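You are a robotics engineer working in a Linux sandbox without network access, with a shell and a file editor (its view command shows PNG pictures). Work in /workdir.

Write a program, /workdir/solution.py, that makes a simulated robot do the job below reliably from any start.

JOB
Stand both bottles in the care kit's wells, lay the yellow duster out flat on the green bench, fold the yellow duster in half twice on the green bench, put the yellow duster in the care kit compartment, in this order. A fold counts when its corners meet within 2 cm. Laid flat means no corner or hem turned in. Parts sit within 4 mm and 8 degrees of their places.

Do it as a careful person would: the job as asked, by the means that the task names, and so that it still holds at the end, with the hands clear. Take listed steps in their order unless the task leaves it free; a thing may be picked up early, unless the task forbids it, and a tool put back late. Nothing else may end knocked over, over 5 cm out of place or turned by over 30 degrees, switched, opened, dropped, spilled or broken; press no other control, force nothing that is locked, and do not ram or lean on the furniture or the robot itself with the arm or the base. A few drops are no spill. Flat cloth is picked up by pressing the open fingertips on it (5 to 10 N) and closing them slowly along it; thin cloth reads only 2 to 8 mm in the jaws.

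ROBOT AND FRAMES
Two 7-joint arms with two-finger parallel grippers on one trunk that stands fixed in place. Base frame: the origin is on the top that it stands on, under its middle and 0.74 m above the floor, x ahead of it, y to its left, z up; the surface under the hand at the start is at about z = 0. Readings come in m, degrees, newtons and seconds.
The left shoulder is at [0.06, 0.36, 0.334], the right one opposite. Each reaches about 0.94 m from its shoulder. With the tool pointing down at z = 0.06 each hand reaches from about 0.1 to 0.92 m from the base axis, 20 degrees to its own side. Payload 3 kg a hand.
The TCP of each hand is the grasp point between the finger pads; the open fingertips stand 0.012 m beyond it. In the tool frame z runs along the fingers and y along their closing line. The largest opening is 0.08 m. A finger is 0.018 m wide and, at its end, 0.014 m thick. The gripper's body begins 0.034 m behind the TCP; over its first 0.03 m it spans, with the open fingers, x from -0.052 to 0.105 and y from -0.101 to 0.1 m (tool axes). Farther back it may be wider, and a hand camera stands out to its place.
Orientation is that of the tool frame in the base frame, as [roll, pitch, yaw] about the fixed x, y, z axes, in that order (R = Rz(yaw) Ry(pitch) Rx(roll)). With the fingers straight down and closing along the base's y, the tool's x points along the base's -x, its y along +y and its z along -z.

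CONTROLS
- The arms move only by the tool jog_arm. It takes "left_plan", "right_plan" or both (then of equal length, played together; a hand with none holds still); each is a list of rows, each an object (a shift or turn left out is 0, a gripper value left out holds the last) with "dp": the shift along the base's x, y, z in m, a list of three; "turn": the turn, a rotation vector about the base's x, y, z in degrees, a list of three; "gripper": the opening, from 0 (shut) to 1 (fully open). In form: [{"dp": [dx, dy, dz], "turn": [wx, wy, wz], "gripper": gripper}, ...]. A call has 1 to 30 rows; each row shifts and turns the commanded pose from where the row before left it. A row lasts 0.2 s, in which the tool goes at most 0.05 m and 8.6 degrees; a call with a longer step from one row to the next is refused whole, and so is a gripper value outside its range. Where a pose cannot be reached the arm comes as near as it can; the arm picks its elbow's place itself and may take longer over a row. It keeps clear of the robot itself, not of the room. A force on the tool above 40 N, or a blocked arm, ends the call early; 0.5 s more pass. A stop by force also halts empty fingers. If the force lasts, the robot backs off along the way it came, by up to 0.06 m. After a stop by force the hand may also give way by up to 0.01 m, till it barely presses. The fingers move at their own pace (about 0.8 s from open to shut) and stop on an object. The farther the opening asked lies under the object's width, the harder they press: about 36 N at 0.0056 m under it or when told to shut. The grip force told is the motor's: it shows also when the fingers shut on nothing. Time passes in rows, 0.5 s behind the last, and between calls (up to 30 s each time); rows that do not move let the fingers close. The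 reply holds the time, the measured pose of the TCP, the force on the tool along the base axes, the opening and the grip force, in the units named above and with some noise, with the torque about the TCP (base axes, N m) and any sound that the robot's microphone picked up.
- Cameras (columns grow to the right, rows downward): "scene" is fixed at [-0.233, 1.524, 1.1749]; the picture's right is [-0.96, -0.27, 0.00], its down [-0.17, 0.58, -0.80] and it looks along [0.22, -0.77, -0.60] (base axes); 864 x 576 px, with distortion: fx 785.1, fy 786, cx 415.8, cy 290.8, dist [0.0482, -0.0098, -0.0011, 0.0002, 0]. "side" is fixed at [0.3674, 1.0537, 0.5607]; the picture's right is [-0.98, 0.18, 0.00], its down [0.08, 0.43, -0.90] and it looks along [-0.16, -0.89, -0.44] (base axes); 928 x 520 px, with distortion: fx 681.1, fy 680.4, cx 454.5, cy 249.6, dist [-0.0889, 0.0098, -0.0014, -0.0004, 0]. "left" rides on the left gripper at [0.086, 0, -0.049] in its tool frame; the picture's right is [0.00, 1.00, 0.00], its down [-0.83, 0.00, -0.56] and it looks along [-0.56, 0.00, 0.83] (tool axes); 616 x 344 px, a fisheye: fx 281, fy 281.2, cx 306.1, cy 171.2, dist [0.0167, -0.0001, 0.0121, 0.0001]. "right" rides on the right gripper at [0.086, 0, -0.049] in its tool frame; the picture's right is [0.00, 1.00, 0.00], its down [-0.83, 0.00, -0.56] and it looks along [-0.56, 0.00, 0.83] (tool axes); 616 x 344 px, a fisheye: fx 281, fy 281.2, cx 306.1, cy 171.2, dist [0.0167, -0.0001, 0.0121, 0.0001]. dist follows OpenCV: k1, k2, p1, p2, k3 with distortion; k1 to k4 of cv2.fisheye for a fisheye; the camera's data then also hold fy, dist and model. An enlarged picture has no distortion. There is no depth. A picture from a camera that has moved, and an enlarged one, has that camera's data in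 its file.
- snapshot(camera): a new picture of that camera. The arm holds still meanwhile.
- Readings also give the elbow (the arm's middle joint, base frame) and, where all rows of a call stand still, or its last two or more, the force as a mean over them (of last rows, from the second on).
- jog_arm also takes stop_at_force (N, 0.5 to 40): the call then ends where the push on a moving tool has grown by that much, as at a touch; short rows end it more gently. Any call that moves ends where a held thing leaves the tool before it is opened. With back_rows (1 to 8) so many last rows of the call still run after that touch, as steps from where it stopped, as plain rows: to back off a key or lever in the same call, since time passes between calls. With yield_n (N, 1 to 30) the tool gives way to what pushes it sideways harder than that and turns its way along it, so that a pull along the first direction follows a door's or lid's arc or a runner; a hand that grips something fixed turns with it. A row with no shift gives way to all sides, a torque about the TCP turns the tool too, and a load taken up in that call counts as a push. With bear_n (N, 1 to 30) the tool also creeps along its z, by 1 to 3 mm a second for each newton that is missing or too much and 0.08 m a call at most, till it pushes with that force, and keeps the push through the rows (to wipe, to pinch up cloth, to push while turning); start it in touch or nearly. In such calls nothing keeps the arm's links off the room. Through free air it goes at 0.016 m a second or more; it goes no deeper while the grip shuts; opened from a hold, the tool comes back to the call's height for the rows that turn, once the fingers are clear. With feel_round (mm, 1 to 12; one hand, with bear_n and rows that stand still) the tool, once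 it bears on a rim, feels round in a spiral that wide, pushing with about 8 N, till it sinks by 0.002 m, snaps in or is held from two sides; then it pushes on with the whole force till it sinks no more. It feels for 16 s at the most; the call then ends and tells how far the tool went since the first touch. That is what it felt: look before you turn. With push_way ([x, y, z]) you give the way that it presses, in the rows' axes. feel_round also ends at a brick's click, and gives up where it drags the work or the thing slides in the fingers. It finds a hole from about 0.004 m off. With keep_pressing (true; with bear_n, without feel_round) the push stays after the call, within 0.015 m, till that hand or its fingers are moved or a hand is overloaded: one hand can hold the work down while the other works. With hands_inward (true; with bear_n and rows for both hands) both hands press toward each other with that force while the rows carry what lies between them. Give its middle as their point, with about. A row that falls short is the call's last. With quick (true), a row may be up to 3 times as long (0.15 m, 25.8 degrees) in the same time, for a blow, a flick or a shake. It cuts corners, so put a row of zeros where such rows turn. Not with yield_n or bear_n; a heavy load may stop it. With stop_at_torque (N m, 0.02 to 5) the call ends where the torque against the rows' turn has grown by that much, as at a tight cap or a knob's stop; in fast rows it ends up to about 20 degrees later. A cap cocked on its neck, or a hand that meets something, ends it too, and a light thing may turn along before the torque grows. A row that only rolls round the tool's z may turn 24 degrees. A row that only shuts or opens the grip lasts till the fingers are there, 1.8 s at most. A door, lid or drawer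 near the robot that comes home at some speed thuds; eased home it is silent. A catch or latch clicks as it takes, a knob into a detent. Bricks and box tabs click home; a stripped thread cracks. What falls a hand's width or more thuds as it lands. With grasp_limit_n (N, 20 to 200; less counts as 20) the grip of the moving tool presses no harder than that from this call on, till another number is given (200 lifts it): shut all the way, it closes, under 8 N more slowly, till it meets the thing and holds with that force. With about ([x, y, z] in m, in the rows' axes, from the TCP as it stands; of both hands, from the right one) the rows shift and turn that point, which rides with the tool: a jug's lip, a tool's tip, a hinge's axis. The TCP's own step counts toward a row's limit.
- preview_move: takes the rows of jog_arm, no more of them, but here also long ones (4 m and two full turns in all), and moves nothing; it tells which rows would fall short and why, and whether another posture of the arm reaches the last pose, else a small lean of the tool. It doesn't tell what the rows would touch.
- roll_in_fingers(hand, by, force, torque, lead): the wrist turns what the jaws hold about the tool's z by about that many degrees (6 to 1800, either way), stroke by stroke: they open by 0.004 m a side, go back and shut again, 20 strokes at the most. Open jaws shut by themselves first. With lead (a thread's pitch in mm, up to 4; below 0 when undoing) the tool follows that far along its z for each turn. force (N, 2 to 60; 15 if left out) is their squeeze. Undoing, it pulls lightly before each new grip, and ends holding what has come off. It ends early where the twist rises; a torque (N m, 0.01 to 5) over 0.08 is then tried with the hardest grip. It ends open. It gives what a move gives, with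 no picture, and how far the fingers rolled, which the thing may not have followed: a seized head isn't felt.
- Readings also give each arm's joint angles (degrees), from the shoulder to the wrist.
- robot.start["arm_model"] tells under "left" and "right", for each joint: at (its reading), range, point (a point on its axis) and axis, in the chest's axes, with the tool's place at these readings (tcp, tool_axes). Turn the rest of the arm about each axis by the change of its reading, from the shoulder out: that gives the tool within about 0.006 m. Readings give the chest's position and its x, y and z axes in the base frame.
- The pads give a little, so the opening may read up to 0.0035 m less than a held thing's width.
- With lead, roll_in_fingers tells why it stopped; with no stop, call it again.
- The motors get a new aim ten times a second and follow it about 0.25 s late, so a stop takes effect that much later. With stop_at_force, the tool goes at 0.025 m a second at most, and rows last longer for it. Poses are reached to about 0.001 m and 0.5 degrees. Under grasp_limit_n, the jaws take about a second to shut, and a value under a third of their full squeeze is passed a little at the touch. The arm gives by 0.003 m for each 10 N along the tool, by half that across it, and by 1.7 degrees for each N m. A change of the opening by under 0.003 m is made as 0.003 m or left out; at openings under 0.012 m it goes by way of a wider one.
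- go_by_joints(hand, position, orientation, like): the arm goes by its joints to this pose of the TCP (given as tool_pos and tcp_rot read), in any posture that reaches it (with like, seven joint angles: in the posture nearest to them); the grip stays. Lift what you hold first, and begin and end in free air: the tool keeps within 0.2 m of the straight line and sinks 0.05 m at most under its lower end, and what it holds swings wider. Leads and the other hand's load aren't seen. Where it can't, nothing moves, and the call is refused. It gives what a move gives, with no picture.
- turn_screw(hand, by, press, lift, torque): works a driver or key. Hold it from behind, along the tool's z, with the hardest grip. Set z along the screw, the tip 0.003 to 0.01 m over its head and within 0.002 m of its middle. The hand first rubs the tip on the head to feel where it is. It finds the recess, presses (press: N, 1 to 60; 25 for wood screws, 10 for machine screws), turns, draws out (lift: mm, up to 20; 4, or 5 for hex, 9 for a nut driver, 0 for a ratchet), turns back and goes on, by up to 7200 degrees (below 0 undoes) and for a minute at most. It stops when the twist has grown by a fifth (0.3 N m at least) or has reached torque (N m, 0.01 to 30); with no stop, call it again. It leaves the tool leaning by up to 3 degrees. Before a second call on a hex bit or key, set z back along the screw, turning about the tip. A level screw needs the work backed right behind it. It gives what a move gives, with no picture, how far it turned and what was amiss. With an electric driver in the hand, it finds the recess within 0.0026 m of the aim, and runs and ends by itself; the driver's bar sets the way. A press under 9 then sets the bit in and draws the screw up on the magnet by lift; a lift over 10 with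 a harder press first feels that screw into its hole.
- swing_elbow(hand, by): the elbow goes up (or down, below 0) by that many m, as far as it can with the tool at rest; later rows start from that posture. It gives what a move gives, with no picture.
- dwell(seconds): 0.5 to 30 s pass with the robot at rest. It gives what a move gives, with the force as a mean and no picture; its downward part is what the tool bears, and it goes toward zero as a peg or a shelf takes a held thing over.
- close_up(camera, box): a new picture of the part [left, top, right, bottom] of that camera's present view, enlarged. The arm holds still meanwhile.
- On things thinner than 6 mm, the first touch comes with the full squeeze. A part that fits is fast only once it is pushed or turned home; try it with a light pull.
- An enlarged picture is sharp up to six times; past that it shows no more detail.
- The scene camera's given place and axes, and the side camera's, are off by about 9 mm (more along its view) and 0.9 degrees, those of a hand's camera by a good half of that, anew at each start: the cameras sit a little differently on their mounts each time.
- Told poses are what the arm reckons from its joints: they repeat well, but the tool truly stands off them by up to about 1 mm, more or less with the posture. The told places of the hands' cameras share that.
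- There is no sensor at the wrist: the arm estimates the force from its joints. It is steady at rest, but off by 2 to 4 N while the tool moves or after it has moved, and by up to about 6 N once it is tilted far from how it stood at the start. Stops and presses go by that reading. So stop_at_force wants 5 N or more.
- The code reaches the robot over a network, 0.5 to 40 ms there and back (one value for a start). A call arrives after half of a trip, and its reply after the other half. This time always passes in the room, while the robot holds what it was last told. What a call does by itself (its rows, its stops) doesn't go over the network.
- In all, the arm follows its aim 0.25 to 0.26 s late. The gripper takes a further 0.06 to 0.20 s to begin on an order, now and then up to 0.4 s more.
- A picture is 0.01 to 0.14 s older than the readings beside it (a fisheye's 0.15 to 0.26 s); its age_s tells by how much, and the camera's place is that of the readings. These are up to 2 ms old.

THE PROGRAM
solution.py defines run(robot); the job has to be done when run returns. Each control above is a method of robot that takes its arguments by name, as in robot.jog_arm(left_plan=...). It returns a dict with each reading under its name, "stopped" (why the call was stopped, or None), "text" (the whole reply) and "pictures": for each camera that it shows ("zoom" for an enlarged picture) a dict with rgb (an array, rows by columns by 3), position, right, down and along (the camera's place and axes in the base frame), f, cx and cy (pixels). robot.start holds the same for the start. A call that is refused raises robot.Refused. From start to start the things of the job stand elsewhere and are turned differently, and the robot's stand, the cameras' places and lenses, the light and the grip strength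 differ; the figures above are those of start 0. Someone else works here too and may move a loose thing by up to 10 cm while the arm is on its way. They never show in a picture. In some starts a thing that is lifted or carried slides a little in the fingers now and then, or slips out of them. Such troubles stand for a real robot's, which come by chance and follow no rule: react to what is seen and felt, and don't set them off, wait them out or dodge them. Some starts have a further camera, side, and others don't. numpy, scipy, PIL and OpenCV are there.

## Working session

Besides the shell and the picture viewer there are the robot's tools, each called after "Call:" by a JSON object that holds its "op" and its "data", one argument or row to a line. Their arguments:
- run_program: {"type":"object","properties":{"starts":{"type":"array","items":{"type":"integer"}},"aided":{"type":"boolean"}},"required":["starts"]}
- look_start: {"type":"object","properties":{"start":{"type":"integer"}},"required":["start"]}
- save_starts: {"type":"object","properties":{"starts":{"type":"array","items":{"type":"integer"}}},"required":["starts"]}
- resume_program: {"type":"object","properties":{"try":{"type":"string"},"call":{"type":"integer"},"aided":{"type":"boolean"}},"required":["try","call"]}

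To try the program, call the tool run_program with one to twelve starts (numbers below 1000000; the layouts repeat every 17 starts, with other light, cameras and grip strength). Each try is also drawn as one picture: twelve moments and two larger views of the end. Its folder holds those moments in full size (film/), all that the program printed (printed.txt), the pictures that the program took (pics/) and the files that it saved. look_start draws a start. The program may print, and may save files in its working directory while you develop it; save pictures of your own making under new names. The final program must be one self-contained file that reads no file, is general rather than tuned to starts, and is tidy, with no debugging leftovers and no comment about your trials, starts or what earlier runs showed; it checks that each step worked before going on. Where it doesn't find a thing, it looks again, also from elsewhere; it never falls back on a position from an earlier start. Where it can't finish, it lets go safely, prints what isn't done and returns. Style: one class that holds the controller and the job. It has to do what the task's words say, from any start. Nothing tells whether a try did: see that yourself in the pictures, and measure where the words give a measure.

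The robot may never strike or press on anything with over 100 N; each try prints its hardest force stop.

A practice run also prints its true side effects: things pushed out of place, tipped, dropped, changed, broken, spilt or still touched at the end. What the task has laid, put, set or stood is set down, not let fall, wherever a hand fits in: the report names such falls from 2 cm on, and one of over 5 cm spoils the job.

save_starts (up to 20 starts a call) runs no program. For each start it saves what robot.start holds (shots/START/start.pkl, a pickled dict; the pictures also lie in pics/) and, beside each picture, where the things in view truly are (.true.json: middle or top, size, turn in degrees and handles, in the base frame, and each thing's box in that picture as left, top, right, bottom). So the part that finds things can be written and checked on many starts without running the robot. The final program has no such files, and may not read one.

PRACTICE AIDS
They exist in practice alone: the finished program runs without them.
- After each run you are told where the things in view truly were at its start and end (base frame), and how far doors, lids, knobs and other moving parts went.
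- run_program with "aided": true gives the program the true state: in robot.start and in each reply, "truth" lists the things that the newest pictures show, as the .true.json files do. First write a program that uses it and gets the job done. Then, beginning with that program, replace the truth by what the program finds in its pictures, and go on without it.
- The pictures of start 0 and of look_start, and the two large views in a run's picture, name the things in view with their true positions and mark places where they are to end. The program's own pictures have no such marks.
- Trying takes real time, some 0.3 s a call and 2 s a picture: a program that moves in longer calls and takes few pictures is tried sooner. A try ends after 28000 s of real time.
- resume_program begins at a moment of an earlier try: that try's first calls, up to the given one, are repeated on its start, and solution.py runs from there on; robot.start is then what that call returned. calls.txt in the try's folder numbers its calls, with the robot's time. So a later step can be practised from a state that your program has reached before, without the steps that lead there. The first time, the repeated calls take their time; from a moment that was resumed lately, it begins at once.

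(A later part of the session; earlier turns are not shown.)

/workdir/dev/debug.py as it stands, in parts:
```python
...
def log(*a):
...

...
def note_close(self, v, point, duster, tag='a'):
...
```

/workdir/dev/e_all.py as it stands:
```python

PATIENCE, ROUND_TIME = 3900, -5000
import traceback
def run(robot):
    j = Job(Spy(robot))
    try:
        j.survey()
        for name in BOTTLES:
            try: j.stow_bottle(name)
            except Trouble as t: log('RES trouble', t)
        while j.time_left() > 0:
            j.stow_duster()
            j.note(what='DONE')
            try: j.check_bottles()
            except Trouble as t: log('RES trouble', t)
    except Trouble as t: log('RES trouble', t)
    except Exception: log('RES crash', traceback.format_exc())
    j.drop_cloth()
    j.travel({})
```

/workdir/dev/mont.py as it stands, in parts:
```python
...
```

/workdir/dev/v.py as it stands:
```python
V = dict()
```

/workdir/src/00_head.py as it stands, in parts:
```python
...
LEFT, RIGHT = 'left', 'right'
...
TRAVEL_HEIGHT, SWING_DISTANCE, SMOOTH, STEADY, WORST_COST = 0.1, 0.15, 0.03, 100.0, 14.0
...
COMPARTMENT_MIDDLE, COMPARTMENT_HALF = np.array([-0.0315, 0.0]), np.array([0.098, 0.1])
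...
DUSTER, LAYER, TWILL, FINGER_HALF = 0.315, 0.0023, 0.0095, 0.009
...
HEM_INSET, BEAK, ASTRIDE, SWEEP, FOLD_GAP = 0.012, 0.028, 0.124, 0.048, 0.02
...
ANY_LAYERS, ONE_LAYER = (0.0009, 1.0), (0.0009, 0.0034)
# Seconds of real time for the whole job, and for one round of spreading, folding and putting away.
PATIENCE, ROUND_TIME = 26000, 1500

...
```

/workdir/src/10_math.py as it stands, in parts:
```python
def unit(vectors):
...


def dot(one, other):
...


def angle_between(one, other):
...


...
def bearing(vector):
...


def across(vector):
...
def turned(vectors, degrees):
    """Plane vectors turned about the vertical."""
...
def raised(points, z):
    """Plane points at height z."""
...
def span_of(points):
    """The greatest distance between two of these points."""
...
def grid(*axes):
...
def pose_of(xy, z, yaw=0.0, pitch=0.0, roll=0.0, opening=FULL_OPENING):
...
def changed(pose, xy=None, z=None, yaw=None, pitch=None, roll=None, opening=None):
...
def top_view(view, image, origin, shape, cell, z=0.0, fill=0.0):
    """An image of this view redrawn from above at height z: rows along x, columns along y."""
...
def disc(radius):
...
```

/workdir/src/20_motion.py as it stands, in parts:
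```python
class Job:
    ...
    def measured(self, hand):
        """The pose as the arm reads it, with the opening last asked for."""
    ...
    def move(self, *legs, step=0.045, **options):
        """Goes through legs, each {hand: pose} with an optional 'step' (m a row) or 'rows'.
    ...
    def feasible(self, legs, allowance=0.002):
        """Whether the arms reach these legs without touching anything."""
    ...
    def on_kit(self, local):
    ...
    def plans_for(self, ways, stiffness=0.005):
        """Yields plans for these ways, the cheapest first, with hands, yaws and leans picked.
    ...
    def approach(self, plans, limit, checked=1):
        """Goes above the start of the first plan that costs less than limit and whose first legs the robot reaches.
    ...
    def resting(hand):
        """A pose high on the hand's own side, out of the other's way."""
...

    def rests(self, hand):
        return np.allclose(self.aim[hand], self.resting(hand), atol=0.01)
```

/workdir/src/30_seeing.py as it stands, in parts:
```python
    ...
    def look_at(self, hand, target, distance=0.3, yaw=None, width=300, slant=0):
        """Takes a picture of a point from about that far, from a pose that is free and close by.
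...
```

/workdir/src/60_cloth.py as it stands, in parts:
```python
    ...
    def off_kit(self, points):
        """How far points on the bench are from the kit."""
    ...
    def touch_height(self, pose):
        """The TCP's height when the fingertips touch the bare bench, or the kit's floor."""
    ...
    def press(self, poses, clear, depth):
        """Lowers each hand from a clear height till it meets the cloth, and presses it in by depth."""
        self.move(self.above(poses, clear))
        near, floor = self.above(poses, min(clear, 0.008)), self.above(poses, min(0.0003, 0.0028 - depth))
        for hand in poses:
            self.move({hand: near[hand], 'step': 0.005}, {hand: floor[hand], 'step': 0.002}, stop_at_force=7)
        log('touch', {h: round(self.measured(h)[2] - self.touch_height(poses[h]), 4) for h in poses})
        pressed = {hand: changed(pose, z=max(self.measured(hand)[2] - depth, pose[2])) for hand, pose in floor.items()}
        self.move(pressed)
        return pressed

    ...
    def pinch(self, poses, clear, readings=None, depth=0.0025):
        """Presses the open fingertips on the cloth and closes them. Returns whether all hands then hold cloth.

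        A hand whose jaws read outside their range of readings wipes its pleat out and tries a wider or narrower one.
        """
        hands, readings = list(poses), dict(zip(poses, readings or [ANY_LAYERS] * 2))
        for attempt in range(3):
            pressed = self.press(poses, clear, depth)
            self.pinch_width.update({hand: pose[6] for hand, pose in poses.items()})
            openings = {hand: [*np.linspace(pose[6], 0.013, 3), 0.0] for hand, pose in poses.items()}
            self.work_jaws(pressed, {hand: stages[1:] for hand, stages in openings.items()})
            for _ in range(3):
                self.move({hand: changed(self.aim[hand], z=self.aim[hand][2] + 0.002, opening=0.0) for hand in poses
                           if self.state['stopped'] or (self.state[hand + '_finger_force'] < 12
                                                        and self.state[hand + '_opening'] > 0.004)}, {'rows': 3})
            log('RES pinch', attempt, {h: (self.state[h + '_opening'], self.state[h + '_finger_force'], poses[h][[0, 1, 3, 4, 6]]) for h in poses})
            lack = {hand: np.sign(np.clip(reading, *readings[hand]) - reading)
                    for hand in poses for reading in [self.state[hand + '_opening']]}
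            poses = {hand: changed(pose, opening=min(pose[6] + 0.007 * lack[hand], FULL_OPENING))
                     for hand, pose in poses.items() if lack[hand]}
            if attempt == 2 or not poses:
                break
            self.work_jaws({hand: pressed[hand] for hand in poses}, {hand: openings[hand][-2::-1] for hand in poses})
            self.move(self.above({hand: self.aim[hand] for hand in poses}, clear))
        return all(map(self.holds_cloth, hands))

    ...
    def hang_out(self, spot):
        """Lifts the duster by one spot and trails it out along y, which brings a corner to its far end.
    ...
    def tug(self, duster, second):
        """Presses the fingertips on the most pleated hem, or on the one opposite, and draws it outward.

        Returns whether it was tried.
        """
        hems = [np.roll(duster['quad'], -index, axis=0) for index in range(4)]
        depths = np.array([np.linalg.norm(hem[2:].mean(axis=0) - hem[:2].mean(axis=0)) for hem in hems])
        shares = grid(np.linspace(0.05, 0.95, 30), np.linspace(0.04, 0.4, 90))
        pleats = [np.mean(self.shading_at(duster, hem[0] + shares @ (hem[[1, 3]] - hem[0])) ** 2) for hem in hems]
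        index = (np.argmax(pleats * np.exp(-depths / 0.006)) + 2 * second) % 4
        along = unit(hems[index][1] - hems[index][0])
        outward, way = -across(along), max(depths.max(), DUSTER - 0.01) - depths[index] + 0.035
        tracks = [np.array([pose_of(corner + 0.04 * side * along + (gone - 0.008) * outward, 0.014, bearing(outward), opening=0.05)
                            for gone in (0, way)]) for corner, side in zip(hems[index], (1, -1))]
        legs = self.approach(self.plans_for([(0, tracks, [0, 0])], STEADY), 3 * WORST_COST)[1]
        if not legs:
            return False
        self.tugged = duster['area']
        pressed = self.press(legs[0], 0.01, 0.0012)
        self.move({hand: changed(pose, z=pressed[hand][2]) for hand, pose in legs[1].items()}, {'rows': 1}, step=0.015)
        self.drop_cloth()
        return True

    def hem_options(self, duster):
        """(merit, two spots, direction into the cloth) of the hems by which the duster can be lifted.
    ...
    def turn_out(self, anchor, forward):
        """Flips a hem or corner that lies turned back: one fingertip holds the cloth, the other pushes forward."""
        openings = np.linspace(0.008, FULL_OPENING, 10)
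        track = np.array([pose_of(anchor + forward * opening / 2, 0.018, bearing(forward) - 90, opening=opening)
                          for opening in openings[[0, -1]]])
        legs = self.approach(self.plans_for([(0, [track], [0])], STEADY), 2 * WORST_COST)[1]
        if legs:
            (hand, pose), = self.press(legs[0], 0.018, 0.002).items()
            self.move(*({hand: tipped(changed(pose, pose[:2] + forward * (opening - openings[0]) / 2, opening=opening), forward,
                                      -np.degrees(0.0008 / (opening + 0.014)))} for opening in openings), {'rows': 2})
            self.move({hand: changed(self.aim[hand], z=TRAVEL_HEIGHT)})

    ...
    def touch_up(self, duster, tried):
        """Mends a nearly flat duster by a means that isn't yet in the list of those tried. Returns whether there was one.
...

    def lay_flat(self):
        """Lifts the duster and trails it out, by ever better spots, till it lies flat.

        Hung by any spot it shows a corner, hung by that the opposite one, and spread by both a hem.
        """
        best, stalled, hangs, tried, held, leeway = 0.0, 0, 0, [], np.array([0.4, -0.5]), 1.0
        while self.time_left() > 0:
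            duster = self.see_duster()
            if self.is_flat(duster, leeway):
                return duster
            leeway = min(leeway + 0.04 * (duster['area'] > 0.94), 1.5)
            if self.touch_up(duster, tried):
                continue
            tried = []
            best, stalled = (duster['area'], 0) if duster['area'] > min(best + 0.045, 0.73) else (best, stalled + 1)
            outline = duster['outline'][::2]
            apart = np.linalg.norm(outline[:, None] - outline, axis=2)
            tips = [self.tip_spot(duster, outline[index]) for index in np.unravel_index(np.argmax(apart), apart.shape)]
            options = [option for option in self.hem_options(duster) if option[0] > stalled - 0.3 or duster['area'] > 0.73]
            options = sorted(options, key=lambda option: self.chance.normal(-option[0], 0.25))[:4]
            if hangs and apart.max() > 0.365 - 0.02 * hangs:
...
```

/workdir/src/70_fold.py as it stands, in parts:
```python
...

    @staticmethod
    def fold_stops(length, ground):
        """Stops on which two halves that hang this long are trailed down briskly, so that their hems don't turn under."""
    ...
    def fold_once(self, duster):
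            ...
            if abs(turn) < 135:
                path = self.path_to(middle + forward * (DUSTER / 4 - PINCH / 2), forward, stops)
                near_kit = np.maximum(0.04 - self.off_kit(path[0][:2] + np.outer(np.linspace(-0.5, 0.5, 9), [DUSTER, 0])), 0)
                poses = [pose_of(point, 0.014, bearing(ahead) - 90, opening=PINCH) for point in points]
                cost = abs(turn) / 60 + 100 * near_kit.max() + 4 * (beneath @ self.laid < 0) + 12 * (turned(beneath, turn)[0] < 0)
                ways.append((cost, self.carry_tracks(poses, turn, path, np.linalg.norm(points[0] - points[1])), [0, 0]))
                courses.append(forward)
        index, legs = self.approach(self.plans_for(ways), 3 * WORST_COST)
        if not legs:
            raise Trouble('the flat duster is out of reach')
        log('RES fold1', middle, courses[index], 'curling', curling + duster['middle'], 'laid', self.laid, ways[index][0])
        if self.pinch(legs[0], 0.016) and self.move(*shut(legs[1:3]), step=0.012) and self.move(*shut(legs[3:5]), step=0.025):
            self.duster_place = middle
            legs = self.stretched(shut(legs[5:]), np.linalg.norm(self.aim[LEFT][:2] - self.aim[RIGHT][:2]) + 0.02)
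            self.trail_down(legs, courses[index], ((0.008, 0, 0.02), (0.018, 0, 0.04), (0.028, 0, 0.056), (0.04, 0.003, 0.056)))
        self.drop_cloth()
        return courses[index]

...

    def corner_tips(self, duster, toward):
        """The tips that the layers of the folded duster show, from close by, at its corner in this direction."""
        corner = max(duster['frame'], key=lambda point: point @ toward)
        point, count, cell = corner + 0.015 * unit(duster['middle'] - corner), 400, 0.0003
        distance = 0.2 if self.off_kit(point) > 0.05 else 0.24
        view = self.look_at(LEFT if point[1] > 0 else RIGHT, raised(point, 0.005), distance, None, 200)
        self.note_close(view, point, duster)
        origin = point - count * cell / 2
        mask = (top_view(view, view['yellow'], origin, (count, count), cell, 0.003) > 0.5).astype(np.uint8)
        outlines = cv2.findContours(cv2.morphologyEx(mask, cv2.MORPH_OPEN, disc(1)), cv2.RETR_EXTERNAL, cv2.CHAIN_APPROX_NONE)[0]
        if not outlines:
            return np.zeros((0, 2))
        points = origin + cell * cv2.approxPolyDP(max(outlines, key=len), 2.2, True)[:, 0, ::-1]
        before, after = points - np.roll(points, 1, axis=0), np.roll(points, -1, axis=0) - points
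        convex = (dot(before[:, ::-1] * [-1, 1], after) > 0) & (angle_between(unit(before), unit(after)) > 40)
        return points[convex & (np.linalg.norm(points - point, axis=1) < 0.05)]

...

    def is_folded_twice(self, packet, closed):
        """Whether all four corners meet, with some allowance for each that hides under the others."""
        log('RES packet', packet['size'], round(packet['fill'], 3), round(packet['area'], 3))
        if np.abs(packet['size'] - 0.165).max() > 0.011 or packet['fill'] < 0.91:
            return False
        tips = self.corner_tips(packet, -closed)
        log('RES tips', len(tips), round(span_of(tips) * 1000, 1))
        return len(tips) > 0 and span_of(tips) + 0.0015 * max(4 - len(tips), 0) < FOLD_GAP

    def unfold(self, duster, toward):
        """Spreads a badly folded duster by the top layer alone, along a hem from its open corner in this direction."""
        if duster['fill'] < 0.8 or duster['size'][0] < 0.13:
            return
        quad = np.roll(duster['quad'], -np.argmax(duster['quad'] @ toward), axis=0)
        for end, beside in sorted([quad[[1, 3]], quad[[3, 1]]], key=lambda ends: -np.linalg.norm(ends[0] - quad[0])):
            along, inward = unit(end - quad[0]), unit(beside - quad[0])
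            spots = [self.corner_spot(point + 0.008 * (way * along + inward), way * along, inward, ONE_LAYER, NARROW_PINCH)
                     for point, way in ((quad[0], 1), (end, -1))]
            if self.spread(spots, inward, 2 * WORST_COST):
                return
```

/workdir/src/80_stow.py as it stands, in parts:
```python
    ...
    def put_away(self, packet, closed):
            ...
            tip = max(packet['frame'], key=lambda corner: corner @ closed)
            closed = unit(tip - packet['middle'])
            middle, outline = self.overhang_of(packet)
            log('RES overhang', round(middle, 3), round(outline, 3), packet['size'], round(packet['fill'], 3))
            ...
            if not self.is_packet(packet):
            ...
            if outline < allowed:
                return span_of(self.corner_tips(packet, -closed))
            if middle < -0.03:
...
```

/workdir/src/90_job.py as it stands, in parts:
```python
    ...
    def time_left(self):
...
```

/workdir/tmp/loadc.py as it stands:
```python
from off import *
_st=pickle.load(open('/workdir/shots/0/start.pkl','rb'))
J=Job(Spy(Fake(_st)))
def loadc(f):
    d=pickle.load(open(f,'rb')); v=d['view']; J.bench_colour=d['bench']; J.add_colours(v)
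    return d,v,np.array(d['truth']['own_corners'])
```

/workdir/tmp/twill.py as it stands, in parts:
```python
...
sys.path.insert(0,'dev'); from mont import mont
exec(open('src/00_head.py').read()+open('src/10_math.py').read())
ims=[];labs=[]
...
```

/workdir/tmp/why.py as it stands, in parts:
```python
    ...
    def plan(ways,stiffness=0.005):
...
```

```bash
cd /workdir; sed -n 150,216p src/10_math.py; for r in 068_start0 076_start209; do echo == $r; grep -n -B8 -A14 'RES MOVED.*bottle.* \(8[0-9]\|9[0-9]\)$' runs/$r/log.txt | cut -c1-170 | grep -v swing | head -48; ls runs/$r/pics | head -30 | tr '\n' ' '; done
```

```text
def pixels_of(view, points):
    """Where points of the base frame show in a picture."""
    local = (np.asarray(points, float) - view['place']) @ view['axes']
    flat = local[..., :2] / np.maximum(local[..., 2:], 1e-3)
    if view.get('model') == 'fisheye':
        radius = np.maximum(np.linalg.norm(flat, axis=-1, keepdims=True), 1e-9)
        angle = np.arctan(radius)
        flat = flat / radius * angle * np.polyval([*view['dist'][3::-1], 1.0], angle ** 2)
    return flat * [view['f'], view.get('fy', view['f'])] + [view['cx'], view['cy']]


def on_level(view, pixels, z):
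    """The points (x, y) at height z that these pixels show."""
    rays = rays_of(view, pixels) @ view['axes'].T
    reach = (z - view['place'][2]) / np.minimum(rays[:, 2:], -1e-3)
    return view['place'][:2] + rays[:, :2] * reach


def top_view(view, image, origin, shape, cell, z=0.0, fill=0.0):
    """An image of this view redrawn from above at height z: rows along x, columns along y."""
    x, y = np.meshgrid(*(origin[i] + cell * np.arange(shape[i]) for i in (0, 1)), indexing='ij')
    pixels = pixels_of(view, np.dstack([x, y, np.full_like(x, z)])).astype(np.float32)
    return cv2.remap(image.astype(np.float32), pixels[..., 0], pixels[..., 1], cv2.INTER_LINEAR,
                     borderValue=(fill,) * 4)


def disc(radius):
    return cv2.getStructuringElement(cv2.MORPH_ELLIPSE, (2 * radius + 1, 2 * radius + 1))


def blurred(image, sigma):
    return cv2.GaussianBlur(image.astype(np.float32), (0, 0), sigma)


def peak_of(scores):
    """Row and column of the highest score, to a fraction of a cell; None if it lies on the rim."""
    row, column = np.unravel_index(np.argmax(scores), scores.shape)
    if not (0 < row < scores.shape[0] - 1 and 0 < column < scores.shape[1] - 1):
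        return None
    lines = (scores[row - 1:row + 2, column], scores[row, column - 1:column + 2])
    return np.array([row, column]) + [0.5 * (a - c) / min(a - 2 * b + c, -1e-9) for a, b, c in lines]


def sampled(view, image, points):
    """The image's values at the places where these points show; 0 outside the picture."""
    pixels = pixels_of(view, points).astype(np.float32)
    flat = pixels.reshape(-1, 2)
    values = [cv2.remap(image, part[None, :, 0], part[None, :, 1], cv2.INTER_LINEAR)[0]
              for part in np.array_split(flat, len(flat) // 30000 + 1)]
    return np.concatenate(values).reshape(pixels.shape[:-1] + image.shape[2:])


def edge_strength(view, points, normals, gap):
    """The mean change of colour across an outline; points has the outline on its last but one axis."""
    inner, outer = (sampled(view, view['smooth'], points + side * gap * normals) for side in (-1, 1))
    seen = np.minimum(inner[..., 3], outer[..., 3]) > 0.99
    return np.mean(np.sqrt(np.linalg.norm((inner - outer)[..., :3], axis=-1)) * seen, axis=-1)


def climbed(score, start, steps, reach=3):
    """Searches ever finer grids around start for the values of highest score(candidates, gap)."""
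    best = np.array(start, float)
    for scale in (1.0, 0.4, 0.15):
        candidates = best + grid(*[np.arange(-reach, reach + 1) * step * scale for step in steps])
        scores = score(candidates, max(steps[0] * scale, 0.0006))
        best = candidates[np.argmax(scores)]
    return best, scores.max()
== 068_start0
44-  #28 close_up rt=113 t=None
45-  #29 go_by_joints rt=116 t=58.2
47-  #30 close_up rt=117 t=None
48-  #31 jog_arm rt=118 t=59.4 | r1 [0.4973, -0.4525, 0.1436] F=[0.4, 0.2, -0.7] o=0.0799 g=0.0
49-  #32 close_up rt=120 t=None
50-  #33 jog_arm rt=121 t=60.8 | r4 [0.4907, -0.4579, 0.0938] F=[1.6, -0.4, -0.8] o=0.0599 g=0.2
51-  #34 jog_arm rt=123 t=62.3 | r3 [0.4907, -0.4579, 0.0936] F=[1.6, -0.4, -1.4] o=0.0 g=25.8
52:RES MOVED yellow oil bottle [0.476, -0.467, 0.079] [0.333, -0.451, 0.02] 90
53-  #35 jog_arm rt=126 t=64.2 | r4 [0.4905, -0.4572, 0.1441] F=[1.8, 0.0, -0.9] o=0.0596 g=0.1
54:RES MOVED yellow oil bottle [0.333, -0.451, 0.02] [0.262, -0.419, 0.02] 90
55-  #36 go_by_joints rt=128 t=66.4
57-  #37 jog_arm rt=129 t=67.5 | r1 [0.529, -0.4213, 0.2975] F=[2.0, 0.1, -1.0] o=0.0795 g=0.1
58-  #38 close_up rt=131 t=None
59-  #39 go_by_joints rt=133 t=68.9
61-  #40 close_up rt=134 t=None
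62-  #41 go_by_joints rt=137 t=70.9
64-  #42 close_up rt=139 t=None
65-  #43 go_by_joints rt=143 t=73.9
67-  #44 close_up rt=146 t=None
68-RES trouble the yellow oil bottle is not to be seen standing
000_left.json 000_left.png 000_right.json 000_right.png 000_scene.json 000_scene.png 000_side.json 000_side.png 002_zoom.json 002_zoom.png 003_zoom.json 003_zoom.png 005_zoom.json 005_zoom.png 006_zoom.json 006_zoom.png 009_zoom.json 009_zoom.png 010_zoom.json 010_zoom.png 012_zoom.json 012_zoom.png 013_zoom.json 013_zoom.png 018_zoom.json 018_zoom.png 024_zoom.json 024_zoom.png 030_zoom.json 030_zoom.png == 076_start209
35-  #24 go_by_joints rt=88 t=36.4
37-  #25 close_up rt=90 t=None
38-   bottle fits [ 0.594 -0.471] [(array([ 0.594, -0.471]), np.float32(0.937734)), (array([ 0.594, -0.471]), np.float32(1.082979))]
39-  #26 jog_arm rt=92 t=37.8 | r4 [0.5935, -0.4714, 0.094] F=[-1.4, -0.4, 1.1] o=0.0598 g=0.1
40-  #27 jog_arm rt=94 t=39.5 | r3 [0.5936, -0.4714, 0.094] F=[-1.5, -0.2, 1.2] o=0.0199 g=38.4
41-  #28 jog_arm rt=97 t=41.6 | r30 [0.5446, -0.4693, 0.1323] F=[-1.0, 1.3, 0.3] o=0.0 g=29.0
42-  !! stopped in row 9 (right hand): the held thing left the tool; the commanded pose is now the measured one [] q=[-0.6, -10.7, -0.6, 133.7, -0.3, 67.0, -1.0] [3.3, 19
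43:RES MOVED yellow oil bottle [0.594, -0.472, 0.049] [0.63, -0.469, 0.019] 86
44-  #29 jog_arm rt=100 t=43.4 | r4 [0.5524, -0.4315, 0.1646] F=[-0.4, 0.9, 1.8] o=0.0399 g=0.1
45:RES MOVED yellow oil bottle [0.63, -0.469, 0.019] [0.62, -0.469, 0.015] 90
46-  #30 go_by_joints rt=102 t=45.0
48-  #31 jog_arm rt=103 t=46.2 | r1 [0.5563, -0.4268, 0.2984] F=[-0.3, 1.7, -0.1] o=0.0801 g=0.1
49-  #32 close_up rt=104 t=None
50-   bottle fits [ 0.545 -0.469] [(array([ 0.632, -0.47 ]), np.float32(0.34960282))]
51-  #33 go_by_joints rt=107 t=48.7
53-  #34 go_by_joints rt=110 t=51.3
55-  #35 close_up rt=112 t=None
56-   bottle fits [ 0.632 -0.47 ] [(array([ 0.645, -0.466]), np.float32(0.38618535)), (array([ 0.634, -0.469]), np.float32(0.62143296))]
57-  #36 jog_arm rt=113 t=52.7 | r4 [0.6347, -0.4693, 0.0938] F=[-3.2, 1.7, 1.3] o=0.0598 g=0.1
58-  #37 jog_arm rt=115 t=54.6 | r3 [0.6347, -0.4692, 0.0938] F=[-3.2, 1.7, 1.3] o=0.0 g=29.6
59-  #38 jog_arm rt=117 t=56.6 | r4 [0.6207, -0.4338, 0.1265] F=[-4.0, 0.2, 2.7] o=0.0595 g=0.1
000_left.json 000_left.png 000_right.json 000_right.png 000_scene.json 000_scene.png 000_side.json 000_side.png 002_zoom.json 002_zoom.png 003_zoom.json 003_zoom.png 006_zoom.json 006_zoom.png 007_zoom.json 007_zoom.png 009_zoom.json 009_zoom.png 010_zoom.json 010_zoom.png 013_zoom.json 013_zoom.png 014_zoom.json 014_zoom.png 018_zoom.json 018_zoom.png 027_zoom.json 027_zoom.png 031_zoom.json 031_zoom.png 
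```

```bash
cd /workdir; sed -n 59,90p runs/076_start209/log.txt | cut -c1-170 | grep -v swing; cat runs/076_start209/calls.txt | sed -n 22,45p | cut -c1-120; python3 dev/mont.py 3 640 'runs/076_start209/pics/0[23]*_zoom.png' 'runs/068_start0/pics/03*_zoom.png' 'runs/068_start0/pics/04*_zoom.png'; ls runs/076_start209/pics runs/068_start0/pics | tr '\n' ' ' | cut -c1-1500; cat dev/e_bed.py dev/v.sh dev/mkstate.py
```

```text
  #38 jog_arm rt=117 t=56.6 | r4 [0.6207, -0.4338, 0.1265] F=[-4.0, 0.2, 2.7] o=0.0595 g=0.1
  #39 go_by_joints rt=121 t=59.5
  #40 go_by_joints rt=123 t=61.2
  #41 jog_arm rt=125 t=62.3 | r1 [0.609, -0.4317, 0.2981] F=[-3.3, 0.4, -0.6] o=0.0794 g=0.1
  #42 close_up rt=126 t=None
   bottle fits [ 0.632 -0.47 ] [(array([ 0.654, -0.474]), np.float32(0.30976167)), (array([ 0.637, -0.469]), np.float32(0.5554675))]
  #43 go_by_joints rt=128 t=64.4
  #44 go_by_joints rt=131 t=67.3
  #45 close_up rt=133 t=None
  #46 go_by_joints rt=136 t=70.2
  #47 close_up rt=138 t=None
   bottle fits [ 0.637 -0.469] [(array([ 0.659, -0.473]), np.float32(0.372201)), (array([ 0.639, -0.467]), np.float32(0.5939771))]
  #48 go_by_joints rt=141 t=73.4
  #49 close_up rt=143 t=None
  #50 go_by_joints rt=147 t=76.3
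  #51 close_up rt=149 t=None
   bottle fits [ 0.639 -0.467] [(array([ 0.636, -0.465]), np.float32(0.46510747)), (array([ 0.64 , -0.467]), np.float32(0.59580195))]
  #52 go_by_joints rt=152 t=79.4
  #53 close_up rt=154 t=None
RES trouble the yellow oil bottle is not in its well
  #54 go_by_joints rt=159 t=83.2
  #55 close_up rt=161 t=None
   bottle fits [ 0.495 -0.242] [(array([ 0.494, -0.243]), np.float32(0.7922695)), (array([ 0.494, -0.243]), np.float32(0.9119871))]
22 32.1 s close_up
23 34.2 s go_by_joints
24 36.4 s go_by_joints
25 36.4 s close_up
26 37.8 s jog_arm
27 39.5 s jog_arm
28 41.6 s jog_arm
29 43.4 s jog_arm
30 45.0 s go_by_joints
31 46.2 s jog_arm
32 46.2 s close_up
33 48.7 s go_by_joints
34 51.3 s go_by_joints
35 51.3 s close_up
36 52.7 s jog_arm
37 54.6 s jog_arm
38 56.6 s jog_arm
39 59.5 s go_by_joints
40 61.2 s go_by_joints
41 62.3 s jog_arm
42 62.4 s close_up
43 64.4 s go_by_joints
44 67.3 s go_by_joints
45 67.3 s close_up
runs/068_start0/pics: 000_left.json 000_left.png 000_right.json 000_right.png 000_scene.json 000_scene.png 000_side.json 000_side.png 002_zoom.json 002_zoom.png 003_zoom.json 003_zoom.png 005_zoom.json 005_zoom.png 006_zoom.json 006_zoom.png 009_zoom.json 009_zoom.png 010_zoom.json 010_zoom.png 012_zoom.json 012_zoom.png 013_zoom.json 013_zoom.png 018_zoom.json 018_zoom.png 024_zoom.json 024_zoom.png 030_zoom.json 030_zoom.png 034_zoom.json 034_zoom.png 036_zoom.json 036_zoom.png 038_zoom.json 038_zoom.png 046_zoom.json 046_zoom.png 048_zoom.json 048_zoom.png 050_zoom.json 050_zoom.png 053_zoom.json 053_zoom.png 055_zoom.json 055_zoom.png 060_zoom.json 060_zoom.png 065_zoom.json 065_zoom.png 069_zoom.json 069_zoom.png 072_zoom.json 072_zoom.png 092_zoom.json 092_zoom.png 132_zoom.json 132_zoom.png 150_zoom.json 150_zoom.png 172_zoom.json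 172_zoom.png 199_zoom.json 199_zoom.png 208_zoom.json 208_zoom.png 226_zoom.json 226_zoom.png 252_zoom.json 252_zoom.png 262_zoom.json 262_zoom.png 291_zoom.json 291_zoom.png 315_zoom.json 315_zoom.png 318_zoom.json 318_zoom.png 326_zoom.json 326_zoom.png 335_zoom.json 335_zoom.png 346_zoom.json 346_zoom.png 350_zoom.json 350_zoom.png 364_zoom.json 364_zoom.png 367_zoom.json 367_zoom.png 377_zoom.json 377_zoom.png 386_zoom.json 386_zoom.png 396_zoom.json 396_zoom.png 400_zoom.json 400_zoom.png 414_zoom.json 414_zoom.png 439_zoom.json 439_zoom.png 453_zoom.json 453_zoom.png 467_zoom.json 467_zoom.png  runs/076_start209/pics: 000_left.json 000_

def run(robot):
    j = resumed(robot)
    j.aim = {h: j.measured(h) for h in HANDS}
    j.aim = {h: changed(p, opening=0.074) for h, p in j.aim.items()}
    strip = j.see_duster(); j.note(what='F1')
    crease = np.array([0, 1.0]) if np.mean(j.robot.truth['yellow duster']['own_corners'], axis=0)[1] < strip['middle'][1] else np.array([0, -1.0])
    if V.get('f1'): log('RES f1', j.is_folded_once(strip, crease))
    if V.get('strip'):
        j.unfold(strip, turned(-crease, 45))
    else:
        closed = j.fold_again(strip, crease)
        packet = j.see_duster(); j.note(what='F2')
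        log('RES f2', j.is_folded_twice(packet, closed))
        if V.get('put'):
            log('RES put', j.put_away(packet, closed)); j.check_bottles()
            return
        j.unfold(packet, -closed)
    j.see_duster(); j.note(what='after')
#!/bin/bash
# v.sh BED 'dict' [experiment]
cd /workdir; echo "V = $2" > dev/v.py; dev/build.sh dev/state_$1.py dev/v.py ${3:-dev/e_f2.py}
# mkstate.py runs/013_start13/n09.pkl -> dev/state.py
import sys,pickle,zlib,base64,numpy as np
f=sys.argv[1]; d=pickle.load(open(f,'rb')); sid=int(f.split('start')[1].split('/')[0])
st=pickle.load(open(f'/workdir/shots/{sid}/start.pkl','rb'))
cams={h:{k:(v if k!='rgb' else v.shape) for k,v in st['pictures'][h].items()} for h in ('left','right')}
S=dict(kit=d['kit'],bottles=d['bottles'],walls=d['walls'],free=np.packbits(d['room']>0),err=d['err'],bench=d['bench'],aim=d['aim'],cams=cams,id=sid,truth=d['truth'])
b=base64.b64encode(zlib.compress(pickle.dumps(S))).decode()
open('/workdir/dev/state.py','w').write(f'''
def resumed(robot):
    import zlib, base64
    S = pickle.loads(zlib.decompress(base64.b64decode("{b}")))
    spy = Spy(robot); spy.id = S['id']
    spy.start = dict(robot.start, pictures={{h: dict(c, rgb=np.zeros(c['rgb'], np.uint8)) for h, c in S['cams'].items()}})
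    spy.start['arm_model'] = {st['arm_model']!r}
    j = Job(spy)
    j.kit, j.bottles, j.walls, j.camera_error, j.bench_colour, j.aim = S['kit'], S['bottles'], S['walls'], S['err'], S['bench'], S['aim']
    j.free = np.unpackbits(S['free'])[:450 * 800].reshape(450, 800)
    j.free = cv2.morphologyEx(j.free, cv2.MORPH_CLOSE, disc(14))
    j.room = cv2.distanceTransform(j.free.astype(np.uint8), cv2.DIST_L2, 5) * MAP_CELL
    j.duster_place = np.mean(S['truth']['own_corners'], axis=0)[:2]
    return j
''')
print('call',d['call'],len(b))
```

View /workdir/tmp/a.png

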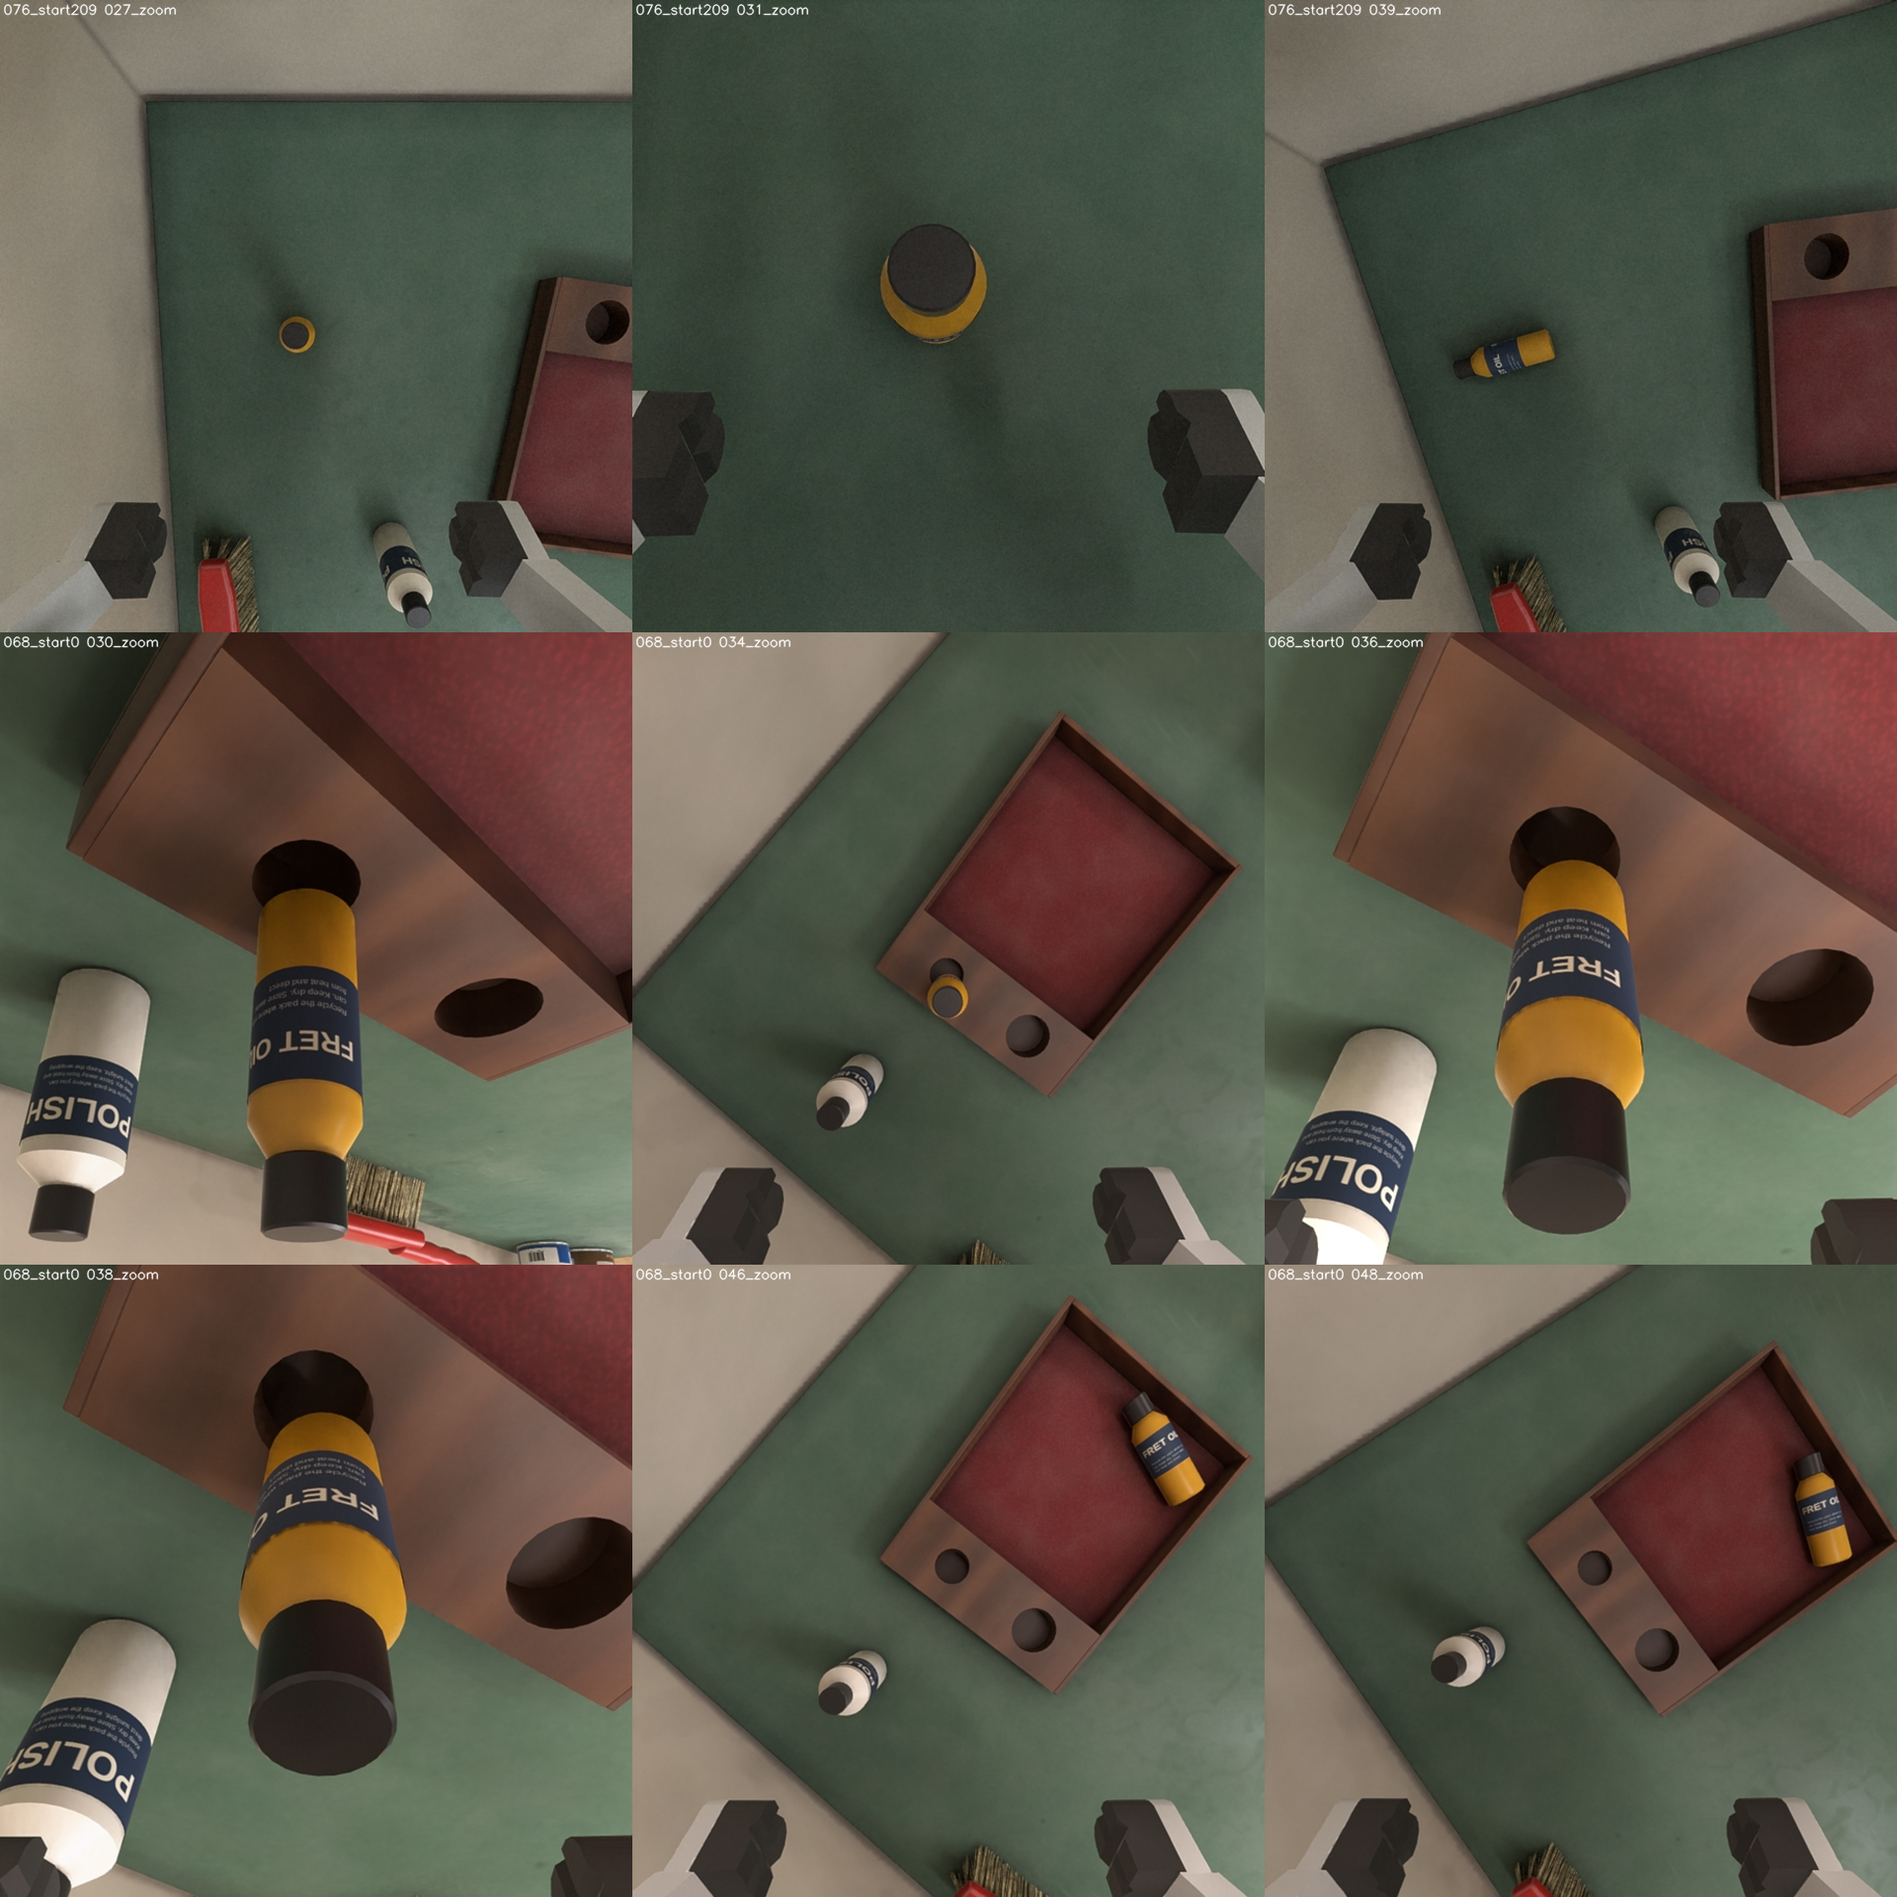

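```bash
cd /workdir; cp -r src src_v10; python3 - <<'E'
import re
def sub(path, old, new):
    s=open(path).read(); assert s.count(old)==1,(path,old,s.count(old)); open(path,'w').write(s.replace(old,new))
c='src/60_cloth.py'
sub(c,'''        """Lowers each hand from a clear height till it meets the cloth, and presses it in by depth."""
''','''        """Lowers each hand from a clear height till it meets the cloth, and presses it in by depth.

        Returns the pressed poses. If a hand meets something higher than cloth, all go up again and there are none.
        """
''')
sub(c,'''        pressed = {hand: changed(pose, z=max(self.measured(hand)[2] - depth, pose[2])) for hand, pose in floor.items()}
''','''        if any(self.measured(hand)[2] > self.touch_height(pose) + 0.015 for hand, pose in poses.items()):
            self.move({hand: changed(self.aim[hand], z=TRAVEL_HEIGHT) for hand in poses})
            return {}
        pressed = {hand: changed(pose, z=max(self.measured(hand)[2] - depth, pose[2])) for hand, pose in floor.items()}
''')
sub(c,'''            pressed = self.press(poses, clear, depth)
''','''            pressed = self.press(poses, clear, depth)
            if not pressed:
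                return False
''')
sub(c,'''        index = (np.argmax(pleats * np.exp(-depths / 0.006)) + 2 * second) % 4
        along = unit(hems[index][1] - hems[index][0])
        outward, way = -across(along), max(depths.max(), DUSTER - 0.01) - depths[index] + 0.035
        tracks = [np.array([pose_of(corner + 0.04 * side * along + (gone - 0.008) * outward, 0.014, bearing(outward), opening=0.05)
                            for gone in (0, way)]) for corner, side in zip(hems[index], (1, -1))]
        legs = self.approach(self.plans_for([(0, tracks, [0, 0])], STEADY), 3 * WORST_COST)[1]
        if not legs:
            return False
        self.tugged = duster['area']
        pressed = self.press(legs[0], 0.01, 0.0012)
        self.move({hand: changed(pose, z=pressed[hand][2]) for hand, pose in legs[1].items()}, {'rows': 1}, step=0.015)
''','''        index = (np.argmax(pleats * np.exp(-depths / 0.006)) + 2 * second) % 4
        ways, way = [], max(depths.max(), DUSTER - 0.01) - depths[index] + 0.035
        for cost, hem in ((0, hems[index]), (WORST_COST, hems[index - 2])):
            along = unit(hem[1] - hem[0])
            points = hem[:2] + 0.04 * np.array([along, -along]) + 0.008 * across(along)
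            ways.append((cost, [np.array([pose_of(point - gone * across(along), 0.014, bearing(along) - 90, opening=0.05)
                                          for gone in (0, way)]) for point in points], [0, 0]))
        plans = (plan for plan in self.plans_for(ways, STEADY) if self.feasible(plan[2], 0.006))
        legs = self.approach(plans, 3 * WORST_COST)[1]
        if not legs:
            return False
        self.tugged = duster['area']
        pressed = self.press(legs[0], 0.01, 0.0012)
        self.move({hand: changed(legs[1][hand], z=pose[2]) for hand, pose in pressed.items()}, {'rows': 1}, step=0.015)
''')
sub(c,'''        if legs:
            (hand, pose), = self.press(legs[0], 0.018, 0.002).items()
''','''        for hand, pose in self.press(legs[0], 0.018, 0.002).items() if legs else ():
''')
sub(c,'''    def lay_flat(self):
''','''    def take_out(self, duster):
        """Lifts the duster out of the compartment by its middle, if it lies there. Returns whether that was tried."""
        middle = self.on_kit(COMPARTMENT_MIDDLE)
        return (cv2.pointPolygonTest(duster['outline'].astype(np.float32), middle.tolist(), True) > 0.015
                and self.hang_out((pose_of(middle, 0.014, self.kit[2], opening=0.05), 90, ANY_LAYERS)) is not None)

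    def lay_flat(self):
''')
sub(c,'''            if self.touch_up(duster, tried):
''','''            if self.take_out(duster) or self.touch_up(duster, tried):
''')
s='src/80_stow.py'
sub(s,'''            if not legs:
                break
            (hand, pressed), = self.press(legs[0], 0.025, 0.0008).items()
''','''            touches = legs and self.press(legs[0], 0.025, 0.0008)
            if not touches:
                break
            (hand, pressed), = touches.items()
''')
sub(s,"return span_of(self.corner_tips(packet, -closed))","return self.corner_gap(packet, -closed, 4)")
f='src/70_fold.py'
t=open(f).read()
a,b=t.index('    def corner_tips('),t.index('    @staticmethod\n    def is_packet')
t=t[:a]+'''    def corner_gap(self, duster, toward, layers):
        """How far apart the corners of so many layers lie, seen from close by, at the duster's corner in this direction.

        They show as tips of the outline, or by their hems within it; for each that hides, a little is added.
        """
        corner = max(duster['frame'], key=lambda point: point @ toward)
        point, count, cell = corner + 0.015 * unit(duster['middle'] - corner), 400, 0.0003
        distance = 0.2 if self.off_kit(point) > 0.05 else 0.24
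        view = self.look_at(LEFT if point[1] > 0 else RIGHT, raised(point, 0.005), distance, None, 200)
        self.note_close(view, point, duster)
        yellow, light = (top_view(view, image, point - count * cell / 2, (count, count), cell, 0.003)
                         for image in (view['yellow'], np.log(view['rgb'][..., :2].mean(axis=2) + 4)))
        mask = cv2.morphologyEx((yellow > 0.5).astype(np.uint8), cv2.MORPH_OPEN, disc(1))
        near = np.hypot(*np.indices(mask.shape) - count / 2) * cell < 0.04
        depth = cv2.distanceTransform(mask, cv2.DIST_L2, 3) * cell * near
        if depth.max() < 0.015:
            return DUSTER
        outline = max(cv2.findContours(mask, cv2.RETR_EXTERNAL, cv2.CHAIN_APPROX_NONE)[0], key=len)
        points = cell * (cv2.approxPolyDP(outline, 2.2, True)[:, 0, ::-1] - count / 2)
        before, after = points - np.roll(points, 1, axis=0), np.roll(points, -1, axis=0) - points
        sharp = (angle_between(unit(before), unit(after)) > 40) & (np.linalg.norm(points, axis=1) < 0.05)
        hidden = max(layers - np.sum(sharp & (dot(before[:, ::-1] * [-1, 1], after) > 0)), 0)
        lines = line_strength(light)
        inset = depth[lines > 3.2 * np.median(lines[depth > 0.008])].max(initial=0)
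        log('RES tips', layers - hidden, round(span_of(points[sharp]) * 1000, 1), round(inset * 1000, 1))
        return max(span_of(points[sharp]) + 0.0015 * hidden, 1.3 * inset - 0.002)

    def allowed_gap(self):
        """How far apart corners may seem to lie: well within what a fold allows, while there is time to do better."""
        return np.interp(self.time_left() / ROUND_TIME, (1, 1.1, 3, 7), (DUSTER, 1.2 * FOLD_GAP, FOLD_GAP, 0.85 * FOLD_GAP))

    def is_folded_once(self, strip, crease):
        """Whether the duster is a neat strip, with its corners together at both ends."""
        log('RES strip', strip['size'], round(strip['fill'], 3))
        along = unit(max(strip['frame'][1:3] - strip['frame'][:2], key=np.linalg.norm))
        return (np.abs(strip['size'] - [0.162, 0.321]).max() < 0.009 and strip['fill'] > 0.935
                and all(self.corner_gap(strip, way * along - crease, 2) < self.allowed_gap() for way in (1, -1)))

'''+t[b:]
a,b=t.index('    def is_folded_twice('),t.index('    def unfold(')
t=t[:a]+'''    def is_folded_twice(self, packet, closed):
        """Whether the duster is a neat square, with all four corners together."""
        log('RES packet', packet['size'], round(packet['fill'], 3), round(packet['area'], 3))
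        return (np.abs(packet['size'] - 0.165).max() < 0.011 and packet['fill'] > 0.91
                and self.corner_gap(packet, -closed, 4) < self.allowed_gap())

'''+t[b:]
open(f,'w').write(t)
sub('src/10_math.py','''def peak_of(scores):
''','''def line_strength(image):
    """How strongly a thin, straight edge of any direction shows at each pixel."""
    offsets = grid(*[np.arange(-24, 25)] * 2).reshape(49, 49, 2)
    kernels = [aside * np.exp(-((along / 11) ** 2 + aside ** 2) / 2)
               for angle in np.arange(0, 180, 7.5) for along, aside in [np.moveaxis(turned(offsets, angle), 2, 0)]]
    return np.max([np.abs(cv2.filter2D(image, -1, kernel / np.abs(kernel).sum())) for kernel in kernels], axis=0)


def peak_of(scores):
''')
sub('src/20_motion.py','''
    def rests(self, hand):
        return np.allclose(self.aim[hand], self.resting(hand), atol=0.01)
''','')
sub('src/00_head.py','26000, 1500','26000, 1700')
E
grep -n 'rests(' src/*.py; sed -i '/if kind == .F2. and tag/,+3d' dev/debug.py; tail -8 dev/debug.py | cut -c1-120; dev/build.sh dev/e_all.py
cd tmp; cat > gap2.py <<'E'
from loadc import *
rows=[]
for f in sorted(glob.glob('/workdir/runs/0[89]*/c*F[12]a*.pkl')):
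    d,v,C=loadc(f); J.look_at=lambda *a,**k:v; J.note_close=lambda *a:None; J.off_kit=lambda p:1
    fr=d['frame']; mid=fr.mean(0); L=4 if 'F2' in f else 2
    msg=[]; solution.log=lambda *a:msg.extend(a[1:])
    g=J.corner_gap(dict(frame=fr,middle=mid),d['point']-mid,L)
    D=np.linalg.norm(C[:,None]-C,axis=2)*1000
    t=D.max() if L==4 else np.sort(D[np.argmin(np.linalg.norm(C[:,:2]-d['point'],axis=1))])[1]
    rows.append((L,round(g*1000,1),round(t),f.split('start')[1][:7],*map(float,msg)))
for r in sorted(rows): print(*r)
E
python3 gap2.py | column -c 160
```

```text
Job.note = note

def note_close(self, v, point, duster, tag='a'):
    self.closes = getattr(self, 'closes', 0) + 1
    keep = {k: v[k] for k in v if k not in ('red', 'blue', 'light', 'bench', 'yellow', 'smooth', 'shading')}
    kind = 'F1' if duster['size'][1] > 0.25 else 'F2'
    pickle.dump(dict(view=keep, truth=self.robot.truth.get('yellow duster'), point=point, frame=duster['frame'], bench=s
Job.note_close = note_close
2061 solution.pybash: column: command not found
Exception ignored on flushing sys.stdout:
BrokenPipeError: [Errno 32] Broken pipe
```

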